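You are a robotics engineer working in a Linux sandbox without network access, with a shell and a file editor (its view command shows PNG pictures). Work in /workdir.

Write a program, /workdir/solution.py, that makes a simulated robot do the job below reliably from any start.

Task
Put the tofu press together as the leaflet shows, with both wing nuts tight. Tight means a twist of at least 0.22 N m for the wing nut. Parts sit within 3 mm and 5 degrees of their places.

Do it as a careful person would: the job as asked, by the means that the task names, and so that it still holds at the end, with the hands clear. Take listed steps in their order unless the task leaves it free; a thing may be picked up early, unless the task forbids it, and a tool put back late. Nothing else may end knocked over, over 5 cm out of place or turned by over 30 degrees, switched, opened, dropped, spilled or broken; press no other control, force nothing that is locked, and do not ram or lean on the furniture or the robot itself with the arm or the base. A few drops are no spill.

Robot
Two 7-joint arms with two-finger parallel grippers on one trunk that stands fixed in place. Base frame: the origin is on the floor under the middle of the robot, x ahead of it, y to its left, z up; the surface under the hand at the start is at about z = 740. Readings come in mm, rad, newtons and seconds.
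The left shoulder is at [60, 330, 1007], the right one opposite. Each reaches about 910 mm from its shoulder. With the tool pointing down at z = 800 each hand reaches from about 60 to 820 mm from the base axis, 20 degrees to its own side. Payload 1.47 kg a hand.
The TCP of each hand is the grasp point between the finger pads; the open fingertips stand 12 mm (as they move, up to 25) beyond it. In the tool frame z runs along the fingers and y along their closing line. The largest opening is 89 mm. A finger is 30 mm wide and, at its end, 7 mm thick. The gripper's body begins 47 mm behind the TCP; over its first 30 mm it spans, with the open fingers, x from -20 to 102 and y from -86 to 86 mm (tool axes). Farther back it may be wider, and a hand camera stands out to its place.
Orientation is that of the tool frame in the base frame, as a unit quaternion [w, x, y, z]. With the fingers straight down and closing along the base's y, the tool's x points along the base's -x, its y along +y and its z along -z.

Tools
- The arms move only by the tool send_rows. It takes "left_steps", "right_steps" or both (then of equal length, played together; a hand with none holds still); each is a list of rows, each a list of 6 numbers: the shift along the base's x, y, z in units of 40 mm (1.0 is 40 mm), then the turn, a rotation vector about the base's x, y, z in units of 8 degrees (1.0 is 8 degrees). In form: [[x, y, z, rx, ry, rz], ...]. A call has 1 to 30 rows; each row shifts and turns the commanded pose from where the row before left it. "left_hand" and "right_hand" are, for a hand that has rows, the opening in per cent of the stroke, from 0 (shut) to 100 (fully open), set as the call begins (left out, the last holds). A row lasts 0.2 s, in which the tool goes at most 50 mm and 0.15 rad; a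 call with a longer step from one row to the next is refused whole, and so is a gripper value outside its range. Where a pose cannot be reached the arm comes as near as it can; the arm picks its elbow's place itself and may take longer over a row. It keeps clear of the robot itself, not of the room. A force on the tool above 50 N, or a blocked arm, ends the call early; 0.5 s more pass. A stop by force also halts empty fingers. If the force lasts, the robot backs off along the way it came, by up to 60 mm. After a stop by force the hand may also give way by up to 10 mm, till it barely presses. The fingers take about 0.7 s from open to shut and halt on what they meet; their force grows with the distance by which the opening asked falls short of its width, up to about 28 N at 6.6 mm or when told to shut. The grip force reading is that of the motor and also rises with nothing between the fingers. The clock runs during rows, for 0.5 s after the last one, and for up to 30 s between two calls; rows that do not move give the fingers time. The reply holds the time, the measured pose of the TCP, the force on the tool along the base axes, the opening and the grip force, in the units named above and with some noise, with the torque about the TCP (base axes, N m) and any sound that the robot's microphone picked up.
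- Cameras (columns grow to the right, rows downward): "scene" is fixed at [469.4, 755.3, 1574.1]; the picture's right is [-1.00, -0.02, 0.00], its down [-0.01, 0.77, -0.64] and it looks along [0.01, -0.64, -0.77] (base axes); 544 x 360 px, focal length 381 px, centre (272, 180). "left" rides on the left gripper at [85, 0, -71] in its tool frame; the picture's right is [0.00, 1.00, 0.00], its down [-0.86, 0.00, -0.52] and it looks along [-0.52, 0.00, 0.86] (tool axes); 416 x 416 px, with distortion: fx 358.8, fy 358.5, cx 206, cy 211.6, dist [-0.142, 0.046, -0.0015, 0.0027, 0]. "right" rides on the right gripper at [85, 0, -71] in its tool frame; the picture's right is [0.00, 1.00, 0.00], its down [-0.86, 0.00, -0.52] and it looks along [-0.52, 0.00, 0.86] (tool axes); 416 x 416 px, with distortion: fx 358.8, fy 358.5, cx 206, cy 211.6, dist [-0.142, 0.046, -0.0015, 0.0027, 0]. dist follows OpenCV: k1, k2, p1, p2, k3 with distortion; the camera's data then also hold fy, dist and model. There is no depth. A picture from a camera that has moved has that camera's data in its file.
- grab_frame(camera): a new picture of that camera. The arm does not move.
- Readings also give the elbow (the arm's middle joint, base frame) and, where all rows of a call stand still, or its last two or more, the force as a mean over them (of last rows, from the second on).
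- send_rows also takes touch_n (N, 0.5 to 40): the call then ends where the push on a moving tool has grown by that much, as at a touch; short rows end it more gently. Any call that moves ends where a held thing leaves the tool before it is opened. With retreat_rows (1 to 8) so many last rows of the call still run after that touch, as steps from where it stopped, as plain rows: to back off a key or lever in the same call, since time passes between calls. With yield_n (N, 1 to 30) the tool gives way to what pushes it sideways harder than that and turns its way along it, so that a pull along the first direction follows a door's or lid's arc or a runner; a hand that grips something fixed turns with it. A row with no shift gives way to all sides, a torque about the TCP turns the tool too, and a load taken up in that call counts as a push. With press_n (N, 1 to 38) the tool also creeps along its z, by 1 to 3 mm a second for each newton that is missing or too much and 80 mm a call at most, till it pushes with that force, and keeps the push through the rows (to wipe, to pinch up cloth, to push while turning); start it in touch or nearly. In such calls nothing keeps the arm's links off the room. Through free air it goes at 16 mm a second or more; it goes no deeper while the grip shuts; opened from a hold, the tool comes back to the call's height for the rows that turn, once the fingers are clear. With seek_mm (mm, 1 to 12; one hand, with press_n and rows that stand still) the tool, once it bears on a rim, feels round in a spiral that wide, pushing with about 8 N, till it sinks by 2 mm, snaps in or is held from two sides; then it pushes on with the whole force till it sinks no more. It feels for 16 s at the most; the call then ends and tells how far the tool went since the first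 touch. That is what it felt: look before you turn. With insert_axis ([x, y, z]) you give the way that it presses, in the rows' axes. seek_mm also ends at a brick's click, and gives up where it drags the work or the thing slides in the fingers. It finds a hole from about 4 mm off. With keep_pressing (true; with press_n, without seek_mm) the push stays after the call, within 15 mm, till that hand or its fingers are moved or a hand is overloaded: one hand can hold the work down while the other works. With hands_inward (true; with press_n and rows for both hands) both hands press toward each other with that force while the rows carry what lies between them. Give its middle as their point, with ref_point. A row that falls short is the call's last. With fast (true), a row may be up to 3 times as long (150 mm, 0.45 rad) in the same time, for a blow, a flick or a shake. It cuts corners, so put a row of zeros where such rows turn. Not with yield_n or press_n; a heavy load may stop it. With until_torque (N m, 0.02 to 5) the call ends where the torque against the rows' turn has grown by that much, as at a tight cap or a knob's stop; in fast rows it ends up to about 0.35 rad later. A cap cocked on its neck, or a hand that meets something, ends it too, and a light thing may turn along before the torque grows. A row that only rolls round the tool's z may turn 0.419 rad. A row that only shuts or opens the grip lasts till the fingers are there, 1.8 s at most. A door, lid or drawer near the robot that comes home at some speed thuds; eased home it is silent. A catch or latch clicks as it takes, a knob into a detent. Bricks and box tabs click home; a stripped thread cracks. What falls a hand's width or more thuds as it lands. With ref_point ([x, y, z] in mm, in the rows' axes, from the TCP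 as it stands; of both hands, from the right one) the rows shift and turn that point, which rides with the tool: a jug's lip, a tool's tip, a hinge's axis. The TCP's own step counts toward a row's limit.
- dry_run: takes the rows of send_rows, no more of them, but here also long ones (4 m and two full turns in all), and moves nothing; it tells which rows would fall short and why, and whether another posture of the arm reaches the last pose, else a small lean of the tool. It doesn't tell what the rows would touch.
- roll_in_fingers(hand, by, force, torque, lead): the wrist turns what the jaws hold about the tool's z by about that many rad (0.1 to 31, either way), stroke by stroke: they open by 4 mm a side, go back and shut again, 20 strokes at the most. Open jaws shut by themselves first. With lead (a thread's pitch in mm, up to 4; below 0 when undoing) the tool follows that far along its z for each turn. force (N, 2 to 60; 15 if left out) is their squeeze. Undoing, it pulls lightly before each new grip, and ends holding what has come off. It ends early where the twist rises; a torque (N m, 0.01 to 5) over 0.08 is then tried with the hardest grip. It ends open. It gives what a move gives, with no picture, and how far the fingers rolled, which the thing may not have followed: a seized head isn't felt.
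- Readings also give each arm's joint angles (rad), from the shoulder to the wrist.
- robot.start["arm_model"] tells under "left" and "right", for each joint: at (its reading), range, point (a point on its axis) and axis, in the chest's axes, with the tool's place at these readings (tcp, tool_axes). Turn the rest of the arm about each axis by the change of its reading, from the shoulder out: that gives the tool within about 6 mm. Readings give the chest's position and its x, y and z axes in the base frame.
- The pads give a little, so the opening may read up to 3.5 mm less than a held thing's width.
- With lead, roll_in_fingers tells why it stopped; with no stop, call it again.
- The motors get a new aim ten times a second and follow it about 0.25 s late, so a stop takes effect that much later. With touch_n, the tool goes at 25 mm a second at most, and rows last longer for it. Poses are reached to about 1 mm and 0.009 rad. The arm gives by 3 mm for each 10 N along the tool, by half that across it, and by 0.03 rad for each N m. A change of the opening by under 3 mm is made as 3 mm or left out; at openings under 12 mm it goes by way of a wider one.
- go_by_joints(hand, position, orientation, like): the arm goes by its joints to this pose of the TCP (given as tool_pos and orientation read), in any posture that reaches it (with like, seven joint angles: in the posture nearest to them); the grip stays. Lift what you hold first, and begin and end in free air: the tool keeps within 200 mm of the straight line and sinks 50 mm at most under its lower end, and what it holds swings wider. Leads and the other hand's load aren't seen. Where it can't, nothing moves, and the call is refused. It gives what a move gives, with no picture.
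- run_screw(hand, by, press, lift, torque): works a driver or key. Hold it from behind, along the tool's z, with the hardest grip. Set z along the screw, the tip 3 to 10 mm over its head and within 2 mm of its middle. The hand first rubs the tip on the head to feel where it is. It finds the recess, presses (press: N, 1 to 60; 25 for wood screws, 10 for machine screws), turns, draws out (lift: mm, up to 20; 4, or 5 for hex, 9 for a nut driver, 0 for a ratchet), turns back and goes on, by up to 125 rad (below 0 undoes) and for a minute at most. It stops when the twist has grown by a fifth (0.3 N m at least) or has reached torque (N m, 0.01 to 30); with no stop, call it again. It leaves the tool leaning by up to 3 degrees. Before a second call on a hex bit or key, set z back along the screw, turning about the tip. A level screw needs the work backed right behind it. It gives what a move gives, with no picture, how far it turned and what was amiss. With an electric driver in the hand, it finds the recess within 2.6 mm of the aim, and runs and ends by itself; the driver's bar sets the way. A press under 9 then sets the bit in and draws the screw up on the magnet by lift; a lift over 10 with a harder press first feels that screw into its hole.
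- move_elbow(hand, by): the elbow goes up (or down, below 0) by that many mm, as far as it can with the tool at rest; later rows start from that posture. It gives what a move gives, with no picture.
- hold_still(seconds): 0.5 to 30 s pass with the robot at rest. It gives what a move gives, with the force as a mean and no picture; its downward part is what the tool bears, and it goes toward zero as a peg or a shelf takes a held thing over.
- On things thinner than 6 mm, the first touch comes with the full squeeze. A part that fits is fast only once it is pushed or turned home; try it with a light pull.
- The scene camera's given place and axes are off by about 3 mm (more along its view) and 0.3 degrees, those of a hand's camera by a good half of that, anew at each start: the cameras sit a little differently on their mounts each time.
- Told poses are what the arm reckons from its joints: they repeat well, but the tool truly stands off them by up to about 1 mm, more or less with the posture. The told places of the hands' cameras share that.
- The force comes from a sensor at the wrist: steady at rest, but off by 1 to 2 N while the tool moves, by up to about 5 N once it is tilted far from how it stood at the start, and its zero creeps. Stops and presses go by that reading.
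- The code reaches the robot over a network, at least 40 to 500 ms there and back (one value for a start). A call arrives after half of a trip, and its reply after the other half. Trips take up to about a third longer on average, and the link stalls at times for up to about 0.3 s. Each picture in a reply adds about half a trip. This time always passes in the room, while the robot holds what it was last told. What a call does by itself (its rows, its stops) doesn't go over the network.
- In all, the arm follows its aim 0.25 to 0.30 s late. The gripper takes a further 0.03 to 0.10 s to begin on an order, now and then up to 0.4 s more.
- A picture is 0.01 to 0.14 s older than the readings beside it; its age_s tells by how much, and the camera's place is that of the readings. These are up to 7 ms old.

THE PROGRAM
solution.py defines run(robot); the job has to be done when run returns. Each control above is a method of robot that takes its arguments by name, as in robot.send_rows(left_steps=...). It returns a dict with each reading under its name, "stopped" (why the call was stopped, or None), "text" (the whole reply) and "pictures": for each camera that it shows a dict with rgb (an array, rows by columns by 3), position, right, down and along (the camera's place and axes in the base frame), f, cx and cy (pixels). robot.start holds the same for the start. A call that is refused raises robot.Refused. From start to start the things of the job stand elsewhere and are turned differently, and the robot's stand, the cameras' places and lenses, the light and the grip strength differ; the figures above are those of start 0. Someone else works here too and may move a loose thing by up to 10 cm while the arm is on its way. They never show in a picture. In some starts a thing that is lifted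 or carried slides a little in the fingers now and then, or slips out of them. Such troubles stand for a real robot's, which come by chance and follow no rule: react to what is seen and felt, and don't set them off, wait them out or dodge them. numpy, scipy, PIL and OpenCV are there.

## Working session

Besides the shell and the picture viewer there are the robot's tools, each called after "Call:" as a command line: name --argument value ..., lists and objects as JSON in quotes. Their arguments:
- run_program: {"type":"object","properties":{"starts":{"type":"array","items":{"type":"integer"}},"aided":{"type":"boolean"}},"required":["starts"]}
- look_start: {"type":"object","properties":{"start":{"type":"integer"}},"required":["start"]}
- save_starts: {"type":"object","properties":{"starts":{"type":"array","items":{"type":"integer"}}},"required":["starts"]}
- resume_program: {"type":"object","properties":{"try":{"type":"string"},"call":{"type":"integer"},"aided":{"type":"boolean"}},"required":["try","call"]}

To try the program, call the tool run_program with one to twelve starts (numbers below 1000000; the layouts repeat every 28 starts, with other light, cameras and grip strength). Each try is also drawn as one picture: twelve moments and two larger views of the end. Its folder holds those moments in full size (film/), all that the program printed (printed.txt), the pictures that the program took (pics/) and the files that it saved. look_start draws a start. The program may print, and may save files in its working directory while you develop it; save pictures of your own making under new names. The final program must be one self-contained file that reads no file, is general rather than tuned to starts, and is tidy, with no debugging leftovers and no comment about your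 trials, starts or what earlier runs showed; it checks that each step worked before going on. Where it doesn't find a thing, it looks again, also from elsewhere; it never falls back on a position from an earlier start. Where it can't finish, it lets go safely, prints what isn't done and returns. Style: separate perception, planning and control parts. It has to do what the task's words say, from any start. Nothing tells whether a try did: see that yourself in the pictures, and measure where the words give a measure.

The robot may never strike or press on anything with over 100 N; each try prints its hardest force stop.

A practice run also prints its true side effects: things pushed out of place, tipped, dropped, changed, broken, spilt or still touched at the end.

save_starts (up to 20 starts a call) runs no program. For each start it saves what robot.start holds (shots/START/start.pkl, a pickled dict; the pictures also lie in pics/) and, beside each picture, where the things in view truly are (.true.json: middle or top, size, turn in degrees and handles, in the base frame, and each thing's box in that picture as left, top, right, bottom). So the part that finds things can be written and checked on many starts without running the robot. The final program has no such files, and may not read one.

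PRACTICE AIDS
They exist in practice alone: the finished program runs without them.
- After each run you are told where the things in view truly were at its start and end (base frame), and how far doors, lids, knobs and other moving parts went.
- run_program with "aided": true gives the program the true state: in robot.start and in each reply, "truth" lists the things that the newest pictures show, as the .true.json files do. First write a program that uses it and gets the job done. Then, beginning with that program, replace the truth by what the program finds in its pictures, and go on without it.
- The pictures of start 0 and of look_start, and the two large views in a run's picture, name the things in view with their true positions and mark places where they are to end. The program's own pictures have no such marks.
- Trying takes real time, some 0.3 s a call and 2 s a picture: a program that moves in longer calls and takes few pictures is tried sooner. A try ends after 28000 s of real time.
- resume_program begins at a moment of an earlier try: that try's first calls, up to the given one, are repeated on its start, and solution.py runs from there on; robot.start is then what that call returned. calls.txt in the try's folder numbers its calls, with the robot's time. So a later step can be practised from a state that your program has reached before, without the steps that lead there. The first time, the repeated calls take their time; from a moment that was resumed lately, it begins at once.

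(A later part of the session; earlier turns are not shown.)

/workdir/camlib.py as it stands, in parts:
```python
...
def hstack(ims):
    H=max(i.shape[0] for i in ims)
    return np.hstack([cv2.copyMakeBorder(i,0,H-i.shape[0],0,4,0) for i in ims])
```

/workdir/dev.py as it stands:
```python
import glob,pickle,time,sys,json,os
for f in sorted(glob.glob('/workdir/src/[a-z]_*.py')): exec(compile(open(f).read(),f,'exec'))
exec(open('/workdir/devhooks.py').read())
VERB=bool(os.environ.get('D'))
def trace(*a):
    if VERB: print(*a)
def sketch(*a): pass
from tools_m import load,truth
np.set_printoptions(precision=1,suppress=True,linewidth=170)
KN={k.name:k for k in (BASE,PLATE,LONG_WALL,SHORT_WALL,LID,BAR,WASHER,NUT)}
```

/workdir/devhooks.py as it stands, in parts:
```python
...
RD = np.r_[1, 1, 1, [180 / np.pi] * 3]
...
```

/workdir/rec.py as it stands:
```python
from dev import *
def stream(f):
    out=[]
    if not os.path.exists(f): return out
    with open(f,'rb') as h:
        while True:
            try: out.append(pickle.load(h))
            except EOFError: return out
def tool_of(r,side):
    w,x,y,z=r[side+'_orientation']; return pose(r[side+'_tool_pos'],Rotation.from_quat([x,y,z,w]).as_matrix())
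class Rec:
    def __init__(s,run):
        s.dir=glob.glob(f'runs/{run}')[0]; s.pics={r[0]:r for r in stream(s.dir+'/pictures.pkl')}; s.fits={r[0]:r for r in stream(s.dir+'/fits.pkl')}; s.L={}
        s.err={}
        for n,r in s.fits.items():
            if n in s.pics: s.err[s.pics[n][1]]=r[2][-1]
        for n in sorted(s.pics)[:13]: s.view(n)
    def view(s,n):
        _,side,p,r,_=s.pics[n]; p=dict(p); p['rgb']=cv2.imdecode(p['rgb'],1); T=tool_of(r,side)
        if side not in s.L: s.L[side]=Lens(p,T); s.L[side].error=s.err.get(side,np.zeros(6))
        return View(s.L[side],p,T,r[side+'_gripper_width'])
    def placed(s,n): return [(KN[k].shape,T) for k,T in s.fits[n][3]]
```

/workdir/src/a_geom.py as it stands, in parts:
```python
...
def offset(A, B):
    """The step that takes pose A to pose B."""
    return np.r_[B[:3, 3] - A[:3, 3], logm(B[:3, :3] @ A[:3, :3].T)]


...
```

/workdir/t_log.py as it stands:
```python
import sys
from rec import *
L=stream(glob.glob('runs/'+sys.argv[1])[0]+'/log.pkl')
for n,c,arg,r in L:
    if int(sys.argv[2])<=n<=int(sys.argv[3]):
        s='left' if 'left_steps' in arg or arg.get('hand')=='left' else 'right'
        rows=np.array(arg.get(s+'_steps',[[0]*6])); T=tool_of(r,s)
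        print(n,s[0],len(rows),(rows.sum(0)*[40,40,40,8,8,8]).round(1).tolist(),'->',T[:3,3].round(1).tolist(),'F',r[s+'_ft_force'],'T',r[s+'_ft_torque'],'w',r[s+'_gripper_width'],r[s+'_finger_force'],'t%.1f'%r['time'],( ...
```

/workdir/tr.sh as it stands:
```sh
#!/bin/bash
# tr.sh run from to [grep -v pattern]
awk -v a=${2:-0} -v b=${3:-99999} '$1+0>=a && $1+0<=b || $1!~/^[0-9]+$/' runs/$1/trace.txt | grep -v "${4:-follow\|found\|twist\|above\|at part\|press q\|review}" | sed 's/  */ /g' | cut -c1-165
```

```bash
cd /workdir && cat > tmp/s12.py <<'EOF'
from rec import *
for run in sys.argv[1:]:
    R=stream(f'runs/{run}/fits.pkl'); P={r[0]:r[1] for r in stream(f'runs/{run}/pictures.pkl')}
    out=[];b0=None
    for n,tag,_,pl in R:
        B=[T for k,T in pl if 'base' in k]
        if tag=='seated' and B:
            if b0 is None: b0=B[0]
            d=offset(b0,B[0])*RD
            out.append('%d%s%s(%.1f %.1f %.1f)'%(n,P[n][0],'N' if 'nut' in pl[0][0] else '',d[0],d[1],d[5]))
    print(run,' '.join(out))
EOF
PYTHONPATH=$PYTHONPATH:/workdir python tmp/s12.py 026_start116 026_start121 026_start122 024_start117; ./tr.sh 026_start121 28 42 zzz | grep -v review;  ./tr.sh 026_start121 222 252 zzz; grep -n "STOP" runs/026_start121/trace.txt | grep -v "torque" | cut -c1-200; ./tr.sh 026_start116 323 340 zzz
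```

```text
026_start116 55r(0.0 0.0 0.0) 85r(0.5 -0.1 -0.0) 115r(0.0 -0.1 0.1) 142l(1.1 0.1 0.0) 168l(1.1 0.1 0.0) 195l(0.9 0.1 0.1) 228l(1.2 -0.1 0.0) 255l(1.1 -0.1 0.0) 281r(0.1 -0.7 0.0) 323r(0.6 -0.6 0.1) 389r(0.8 -0.2 0.0) 427rN(0.9 0.3 -0.1) 429rN(1.2 0.2 -0.2) 534lN(1.5 -1.1 0.1) 536lN(1.9 -1.1 0.1) 576lN(2.2 -1.0 -0.0) 593rN(2.7 -0.5 0.0) 608lN(2.7 -1.5 0.2) 621rN(3.1 -0.9 0.2) 634lN(3.3 -1.9 0.4) 651rN(4.1 -1.5 0.4) 693lN(3.5 -2.0 0.4)
026_start121 69r(0.0 0.0 0.0) 98r(-0.3 -0.1 0.0) 130r(-0.1 0.1 0.0) 170r(-0.1 0.0 -0.0) 196l(0.5 -1.2 -0.0) 223l(0.2 -0.6 0.0) 274l(-0.4 -0.9 -0.0) 297r(-0.0 0.3 -0.1) 323r(-0.5 0.0 -0.1) 370r(0.0 0.4 0.0) 394l(-0.0 -0.6 -0.0) 436rN(-0.4 -0.6 -0.1) 439lN(-0.4 0.3 -0.1) 573lN(-1.5 0.6 -0.4) 575lN(-1.8 0.9 -0.4) 622lN(-2.0 1.1 -0.2) 631lN(-2.4 1.4 -0.1) 648lN(-2.8 1.6 -0.4) 661lN(-3.8 2.3 -0.3) 717lN(-3.8 2.3 -0.4)
026_start122 59r(0.0 0.0 0.0) 92r(-0.1 -0.4 0.0) 124r(0.2 -0.0 -0.0) 148l(-0.3 0.2 0.0) 171l(-0.1 0.2 0.0) 197l(-0.2 0.1 -0.0) 224l(-0.6 1.2 0.0) 246l(-0.6 1.4 0.0) 271r(-0.1 -0.0 -0.0) 313r(-0.1 -0.2 -0.0) 335l(-0.9 1.1 0.1) 379rN(-1.0 0.3 -0.0) 381rN(-0.7 1.4 -0.0) 540lN(0.7 -1.0 -0.1) 542lN(0.3 -1.5 -0.1) 591lN(1.0 -0.8 -0.3) 604rN(1.1 0.4 -0.5) 620lN(1.5 -1.2 -0.3) 639rN(2.0 0.2 -0.6) 672lN(2.0 -1.4 -0.6)
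024_start117 77r(0.0 0.0 0.0) 115r(0.0 -0.4 -0.0) 151r(-0.1 -0.3 0.0) 179r(-0.0 -0.5 0.0) 246l(0.2 1.6 0.1) 274l(0.3 1.0 -0.0) 298l(-0.3 1.4 0.0) 324r(-0.1 -0.6 -0.0) 349r(-0.1 -0.4 -0.0) 390r(0.2 -0.5 0.1) 417r(-0.0 -0.5 -0.1) 461lN(0.0 -0.7 -0.1) 463lN(0.0 -0.7 -0.1) 565rN(0.6 2.1 -0.2) 568lN(1.3 -0.1 -0.3) 617lN(1.5 -0.8 -0.0) 634lN(1.5 -1.4 0.2) 648lN(2.3 -1.0 -0.1) 665lN(2.2 -1.5 0.2) 675lN(2.8 -0.9 -0.1) 693lN(2.7 -1.5 -0.1) 723lN(3.1 -1.0 -0.3)
29 found press bar [575.0 150.0 762.0] q 0.89 p 0.85 n 1234
29 found drain plate [404.0 446.0 764.0] q 0.83 p 0.98 n 575
29 found long wall [494.0 446.0 787.0] q 0.84 p 0.89 n 762
29 found long wall [574.0 446.0 787.0] q 0.75 p 0.88 n 1032
29 found pressing lid [523.0 -235.0 792.0] q 0.62 p 0.88 n 625
29 found pressing lid [349.0 -228.0 791.0] q 0.63 p 0.84 n 619
29 found short wall [574.0 -95.0 779.0] q 0.68 p 0.83 n 627
29 found short wall [424.0 -96.0 779.0] q 0.67 p 0.68 n 643
29 found nylon washer [282.0 186.0 752.0] q 0.67 p 0.84 n 243
29 found nylon washer [269.0 -30.0 744.0] q 0.64 p 0.75 n 132
29 found wing nut [354.0 -151.0 764.0] q 0.72 p 0.73 n 589
29 found wing nut [343.0 62.0 762.0] q 0.66 p 0.69 n 1138
29 bases [449.4 149.5 775.2] [449.3 150.7 774.7] ([0.8 0.0 1.2 -0.1 0.2 -0.2] [-0.1 -0.1 1.0 0.1 -0.0 -0.1])
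41 found short wall [499.0 -95.0 779.0] q 0.74 p 0.79 n 558
41 drain plate SEAT left cost 11.3 [404.0 445.9 764.1] tilt 1.7 lean 1.7 0.02 w 58 skew 0 firm True to [449.4 150.1 778.9] 0.02
223 press q 0.64 [0.2 0.3 -0.0 0.0 -0.0 -0.0]
223 seated? q 0.74 239 [-0.2 0.2 0.2 -0.1 -0.6 -0.1]
231 inspect pressing lid [523.8 -235.5 790.3] ((0 0.54 0.82) (0 0.54 0.82) (0 0.57 0.82) (0 0.29 0.55))
237 review pressing lid [349.0 -226.0 790.0] q 0.55 p 0.77 n 289
237 review wing nut [354.0 -150.0 764.0] q 0.73 p 0.76 n 328
237 guess pressing lid [523.0 -236.0 790.0] q 0.57 p 0.83 n 619
237 found pressing lid [524.0 -235.0 792.0] q 0.60 p 0.84 n 619
237 TROUBLE the pressing lid is not where it was
245 inspect pressing lid [349.4 -227.4 790.2] ((0 0.62 0.84) (0 0.62 0.84) (0 0.62 0.84) (4 0.48 0.81))
251 inspect pressing lid [523.6 -235.4 790.3] ((0 0.63 0.83) (0 0.63 0.83) (0 0.63 0.83) (0 0.63 0.83))
251 pressing lid SEAT right cost 1.7 [523.6 -235.4 790.3] tilt 0.18 lean 0.18 0.01 w 20 skew 0 firm True to [449.9 110.7 820.4] 0.01
323 press q 0.66 [-0.2 0.1 0.0 0.0 -0.0 0.0]
323 seated? q 0.70 121 [0.2 0.4 -0.1 0.4 -0.6 -0.0]
323 nylon washer DOWN left cost 63.4 [431.7 270.2 751.2] tilt 90.3 lean 35.7 9.0 w 24.5 skew 0 firm True to [526.0 299.5 765.2] 135.0
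327 confirm [0.6 0.0 0.8 1.8 6.7 0.2] q 0.67 p 0.00 n 44
329 at part [-6.0 0.0 -7.2 -0.2 0.3 -0.2] True
329 TROUBLE the fingers met something short of the nylon washer
339 inspect nylon washer [431.4 270.0 751.6] ((90 0.70 0.48) (90 0.70 0.48) (62 0.38 0.19) (68 0.35 0.45))
339 nylon washer DOWN left cost 68.9 [431.4 270.0 751.6] tilt 89.6 lean 4.2 45.0 w 24.5 skew 0 firm True to [526.0 299.5 768.4] 45.0
```

```bash
cd /workdir && sed -n 113,185p src/d_vision.py; python - <<'EOF'
import cv2,numpy as np
a=cv2.imread('runs/026_start121/k0231_inspect.jpg'); 
a=np.hstack([a[280:680,280+960*i:680+960*i] for i in range(3)])
b=cv2.imread('runs/026_start116/k0327_confirm.jpg')[380:780,280:680]
c=cv2.imread('runs/026_start116/k0339_inspect.jpg'); c=np.hstack([c[280:680,280+960*i:680+960*i] for i in range(2)])
cv2.imwrite('tmp/m.png',cv2.resize(np.vstack([a,np.hstack([b,c])]),None,fx=1.5,fy=1.5))
EOF
python t_log.py 026_start116 324 332;  python t_log.py 026_start121 1 800 | awk '{print}' | grep -n "zzzz"; grep -n "STOP\|strayed" runs/026_start121/trace.txt | cut -c1-150
```

```text
    def __init__(self, shape, T, view, blockers, reach):
        R, points = T[:3, :3], apply(T, shape.edge)
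        sight = unit(view.eye - points) @ R
        a, b = (shape.face_a * sight).sum(1), (shape.face_b * sight).sum(1)
        rim = ((a > 0) != (b > 0)) & ~shape.inner
        shown = np.where(shape.inner, a > 0.15, rim | ((np.minimum(a, b) > 0.06) & ~shape.smooth))
        i = np.flatnonzero(shown & view.at(view.lens.valid, points))
        i = i[~Solids([(shape, T)]).hides(points[i], view.eye, -0.2, 1.5)]
        i = i[~Solids(view.hands * (shape.colour != "black")).hides(points[i], view.eye, 1.0)]
        i = i[~blockers.hides(points[i], view.eye, 0.3, 2.5)]
        self.view, self.local, self.rim, self.count = view, shape.edge[i], rim[i], len(i)
        self.normal, self.target = np.zeros((2, self.count, 2))
        self.trust, self.support = np.zeros((2, self.count))
        if self.count:
            spot = view.project(points[i])
            along = unit(view.project(points[i] + 0.1 * shape.tangent[i] @ R.T) - spot)
            outward = view.project(points[i] + 0.1 * (shape.face_a[i] + shape.face_b[i]) @ R.T) - spot
            self.normal = along[:, ::-1] * [1, -1]
            self.normal *= np.where((self.normal * outward).sum(1) < 0, -1, 1)[:, None]
            onto_a = ((view.project(points[i] - 0.1 * shape.face_b[i] @ R.T) - spot) * self.normal).sum(1)
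            more_lit = (shape.face_a[i] - shape.face_b[i]) @ R[2]
            brighter = np.sign(onto_a * more_lit) * (np.abs(more_lit) > 0.5) * ~self.rim * (shape.colour != "brass")
            self.scan(spot, along, shape.colour, shape.inner[i], brighter, reach)

    def scan(self, spot, along, material, inner, brighter, reach):
        """Look across each edge for the best step in colour; faces that look up are the brighter ones."""
        steps = np.arange(-reach - 3, reach + 3.01, 0.5)
        line = spot[:, None] + steps[:, None] * self.normal[:, None]

        def sample(layer, aside=0.0, how=cv2.INTER_LINEAR):
            grid = (line + aside * along[:, None]).astype(np.float32)
            return cv2.remap(layer, grid[..., 0], grid[..., 1], how)

        colour = sum(sample(self.view.image, k, cv2.INTER_CUBIC) for k in (-1, 0, 1)) / 3
        change = colour[:, 6:-4] - colour[:, 4:-6]
        hue = change - change.mean(2, keepdims=True)
        slope = np.sqrt((change ** 2).sum(2) + 8 * (hue ** 2).sum(2))
        peak = (slope[:, 1:-1] >= slope[:, 2:]) & (slope[:, 1:-1] >= slope[:, :-2])
        strength = slope[:, 1:-1] / (slope[:, 1:-1] + 6 + 0.1 * colour[:, 6:-6].mean(2))
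        own = sample(self.view.share(material)) / 255
        inside = np.maximum(own[:, 1:-11], own[:, 3:-9])
        outside = np.minimum(own[:, 11:-1], own[:, 9:-3])
        fits = np.where(self.rim[:, None], (0.3 + 0.7 * inside) * (1 - 0.4 * outside),
                        0.3 + 0.5 * np.where(inner[:, None], np.maximum(inside, outside), (inside + outside) / 2))
        fits = fits * np.where(change[:, 1:-1].sum(2) * brighter[:, None] < 0, 0.35, 1)
        steps = steps[6:-6]
        merit = peak * strength ** 2 * fits * (sample(self.view.lens.valid.astype(np.uint8))[:, 6:-6] > 0)
        k, n = (merit * np.exp(-(steps / (0.75 * reach)) ** 2 / 2)).argmax(1), np.arange(self.count)
        before, here, after = slope[n, k], slope[n, k + 1], slope[n, k + 2]
        away = steps[k] + np.clip(0.25 * (after - before) / np.maximum(2 * here - before - after, 1e-3), -0.5, 0.5)
        self.target = spot + away[:, None] * self.normal
        self.trust = np.minimum(1, 2.5 * merit[n, k])
        self.support = self.trust * np.exp(-(away / 0.9) ** 2 / 2)

    def terms(self, T, reach):
        """Normal equations for steps of the shape, the view and the lens; outlines may look fat or thin."""
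        points = apply(T, self.local)
        c = apply(self.view.to_camera, points)
        miss = ((self.target - self.view.project(points)) * self.normal).sum(1)
        pull = np.c_[self.normal, -(self.normal * c[:, :2]).sum(1) / c[:, 2]] * self.view.lens.f / c[:, 2:]
        world = pull @ self.view.pose[:3, :3].T
        rows = np.c_[world, np.cross(points - T[:3, 3], world), -world, -pull, -np.cross(c, pull), miss]
        weights = self.trust / (1 + (miss / (0.35 * reach)) ** 2) ** 2 * min(1.0, (2 / reach) ** 2)
        fat = (weights * self.rim) @ rows
        return rows.T @ (rows * weights[:, None]) - np.outer(fat, fat) / (weights @ self.rim + 0.4 ** -2)


def doubt(shift, spin, R=np.eye(3)):
    """The weight of a belief in a pose: spreads in mm and degrees, along and about the axes R."""
    spreads = np.r_[np.broadcast_to(shift, 3), np.radians(np.broadcast_to(spin, 3))]
    axes = np.kron(np.eye(2), R)
    return axes @ np.diag(spreads ** -2.0) @ axes.T
324 r 28 [-5.1, -614.1, 21.6, 76.6, 43.8, -189.6] -> [439.2, -488.9, 1015.0] F [0.1, -0.2, -0.2] T [0.04, 0.01, 0.01] w 88.7 0.1 t737.2  {}
325 l 7 [-118.1, 130.6, -111.7, 9.5, 27.9, 41.2] -> [484.3, 252.2, 836.2] F [-0.8, -0.8, 0.0] T [0.09, -0.1, -0.06] w 38.8 0.1 t740.3  {'left_hand': 43.258426966292134}
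326 l 2 [-16.9, 18.7, -16.0, 2.9, 4.2, 5.2] -> [467.4, 271.0, 820.5] F [-0.7, -0.7, 0.0] T [0.08, -0.08, -0.06] w 38.8 0.1 t742.5  {'touch_n': 10, 'left_hand': 43.258426966292134}
328 l 5 [-3.5, -1.6, -16.2, 1.7, 6.6, 0.6] -> [463.5, 268.9, 803.6] F [-0.8, -0.7, -0.1] T [0.07, -0.09, -0.07] w 38.8 0.1 t744.7  {'touch_n': 6}
329 l 11 [-25.6, 0.0, -28.0, 0.0, 0.0, 0.0] -> [444.2, 269.4, 783.4] F [-1.1, -0.7, 0.3] T [0.07, -0.08, -0.08] w 38.8 0.2 t747.5 row 10 (left hand): the force on the tool changed {'touch_n': 5}
330 l 3 [0.0, 0.0, 0.0, 0.0, 0.0, 0.0] -> [444.4, 269.4, 783.4] F [-1.0, -0.8, 0.3] T [0.08, -0.09, -0.08] w 38.8 0.0 t748.8  {}
331 l 5 [12.1, -0.1, 13.4, 0.0, 0.0, 0.0] -> [456.2, 269.2, 796.7] F [-0.9, -0.8, -0.2] T [0.08, -0.07, -0.09] w 38.8 0.1 t750.6  {'touch_n': 20}
332 l 5 [12.1, -0.1, 13.4, 0.0, 0.0, 0.0] -> [468.4, 269.4, 809.7] F [-0.9, -0.9, -0.1] T [0.1, -0.1, -0.1] w 38.8 0.1 t752.4  {'touch_n': 20}
30:48    strayed left [1.0 -0.2 -1.4 2.6 -0.3 0.6 -1.7] [-0.3 -0.0 0.0 2.6 0.0 0.6 -1.9]
31:49    still strayed left [1.0 -0.2 -1.4 2.6 -0.3 0.6 -1.7]
210:527    strayed left [0.2 0.3 0.7 2.5 -2.9 0.7 2.8] [0.7 0.7 0.3 2.6 0.2 -1.2 -0.1]
211:528    still strayed left [0.6 0.3 0.3 2.5 -2.9 0.7 3.0]
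253:667    STOP stopped in row 7 (left hand): the torque grew by the amount asked; the commanded pose is now the measured one
270:685    STOP stopped in row 2 (left hand): the torque grew by the amount asked; the commanded pose is now the measured one
287:704    STOP stopped in row 2 (left hand): the torque grew by the amount asked; the commanded pose is now the measured one
300:725    STOP stopped in row 4 (left hand): the torque grew by the amount asked; the commanded pose is now the measured one
```

View /workdir/tmp/m.png

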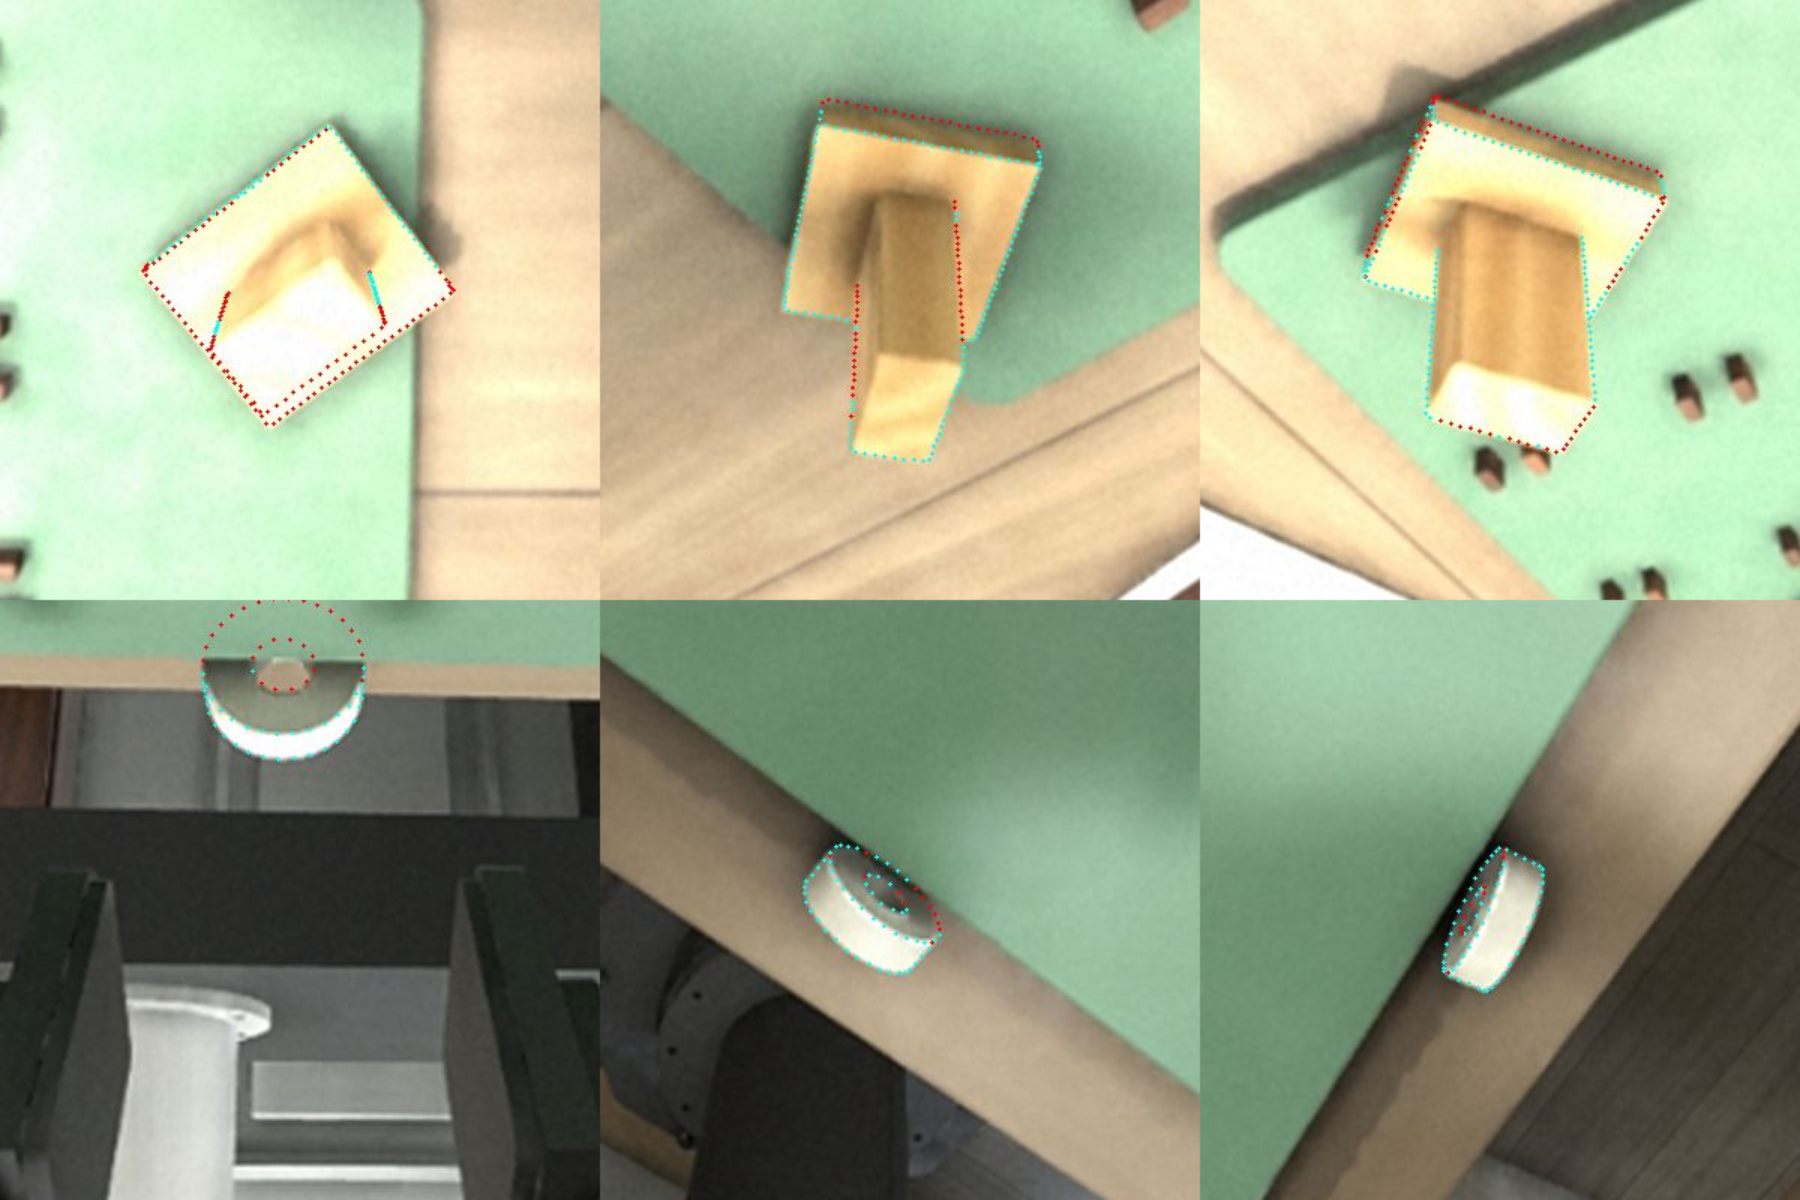

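```bash
cd /workdir && python t_log.py 026_start121 1 800 | grep "row [0-9]* (r" | grep -v "{'touch_n': [1-7]}" | cut -c1-230 | head; python - <<'EOF'
from rec import *
L=stream('runs/026_start121/log.pkl')
for n,c,a,r in L:
    t=r.get('text','')
    if 'short' in t or 'not reach' in t or 'near as' in t: print(n,c,[l for l in t.split('\n') if 'short' in l or 'reach' in l or 'near' in l][:2])
EOF
```

```text
433 r 9 [0.0, 0.0, 5.0, 0.0, 0.0, 0.0] -> [449.3, 25.5, 916.1] F [-1.6, 0.7, 0.0] T [0.01, -0.16, -0.01] w 16.0 27.8 t991.3 row 4 (right hand): the force on the tool changed {'touch_n': 3.5}
332 send_rows ['right hand out of reach, approached as far as the arm can: row 13 (row 13: the arm would meet the other arm; short by 4.0 mm and 0.122 rad)']
333 send_rows ['right hand out of reach, approached as far as the arm can: row 1 (row 1: the arm would meet the other arm; short by 30.0 mm and 0.0 rad)']
```

```bash
cd /workdir && wc -l src/*.py && ls runs | tail -20
```

```text
    96 src/a_geom.py
   137 src/b_shapes.py
   178 src/c_models.py
   383 src/d_vision.py
    82 src/e_scene.py
   206 src/f_read.py
    96 src/k_kin.py
    95 src/m_plan.py
   429 src/n_grasp.py
   258 src/p_control.py
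   216 src/q_observe.py
   388 src/r_job.py
  2564 total
012_start1
012_start3
013_start1
014_start3
015_start3
016_start3
017_start18
017_start22
018_start18
019_start18
020_start18
021_start7
022_start7
023_start7
024_start117
025_start114
025_start139
026_start116
026_start121
026_start122
```

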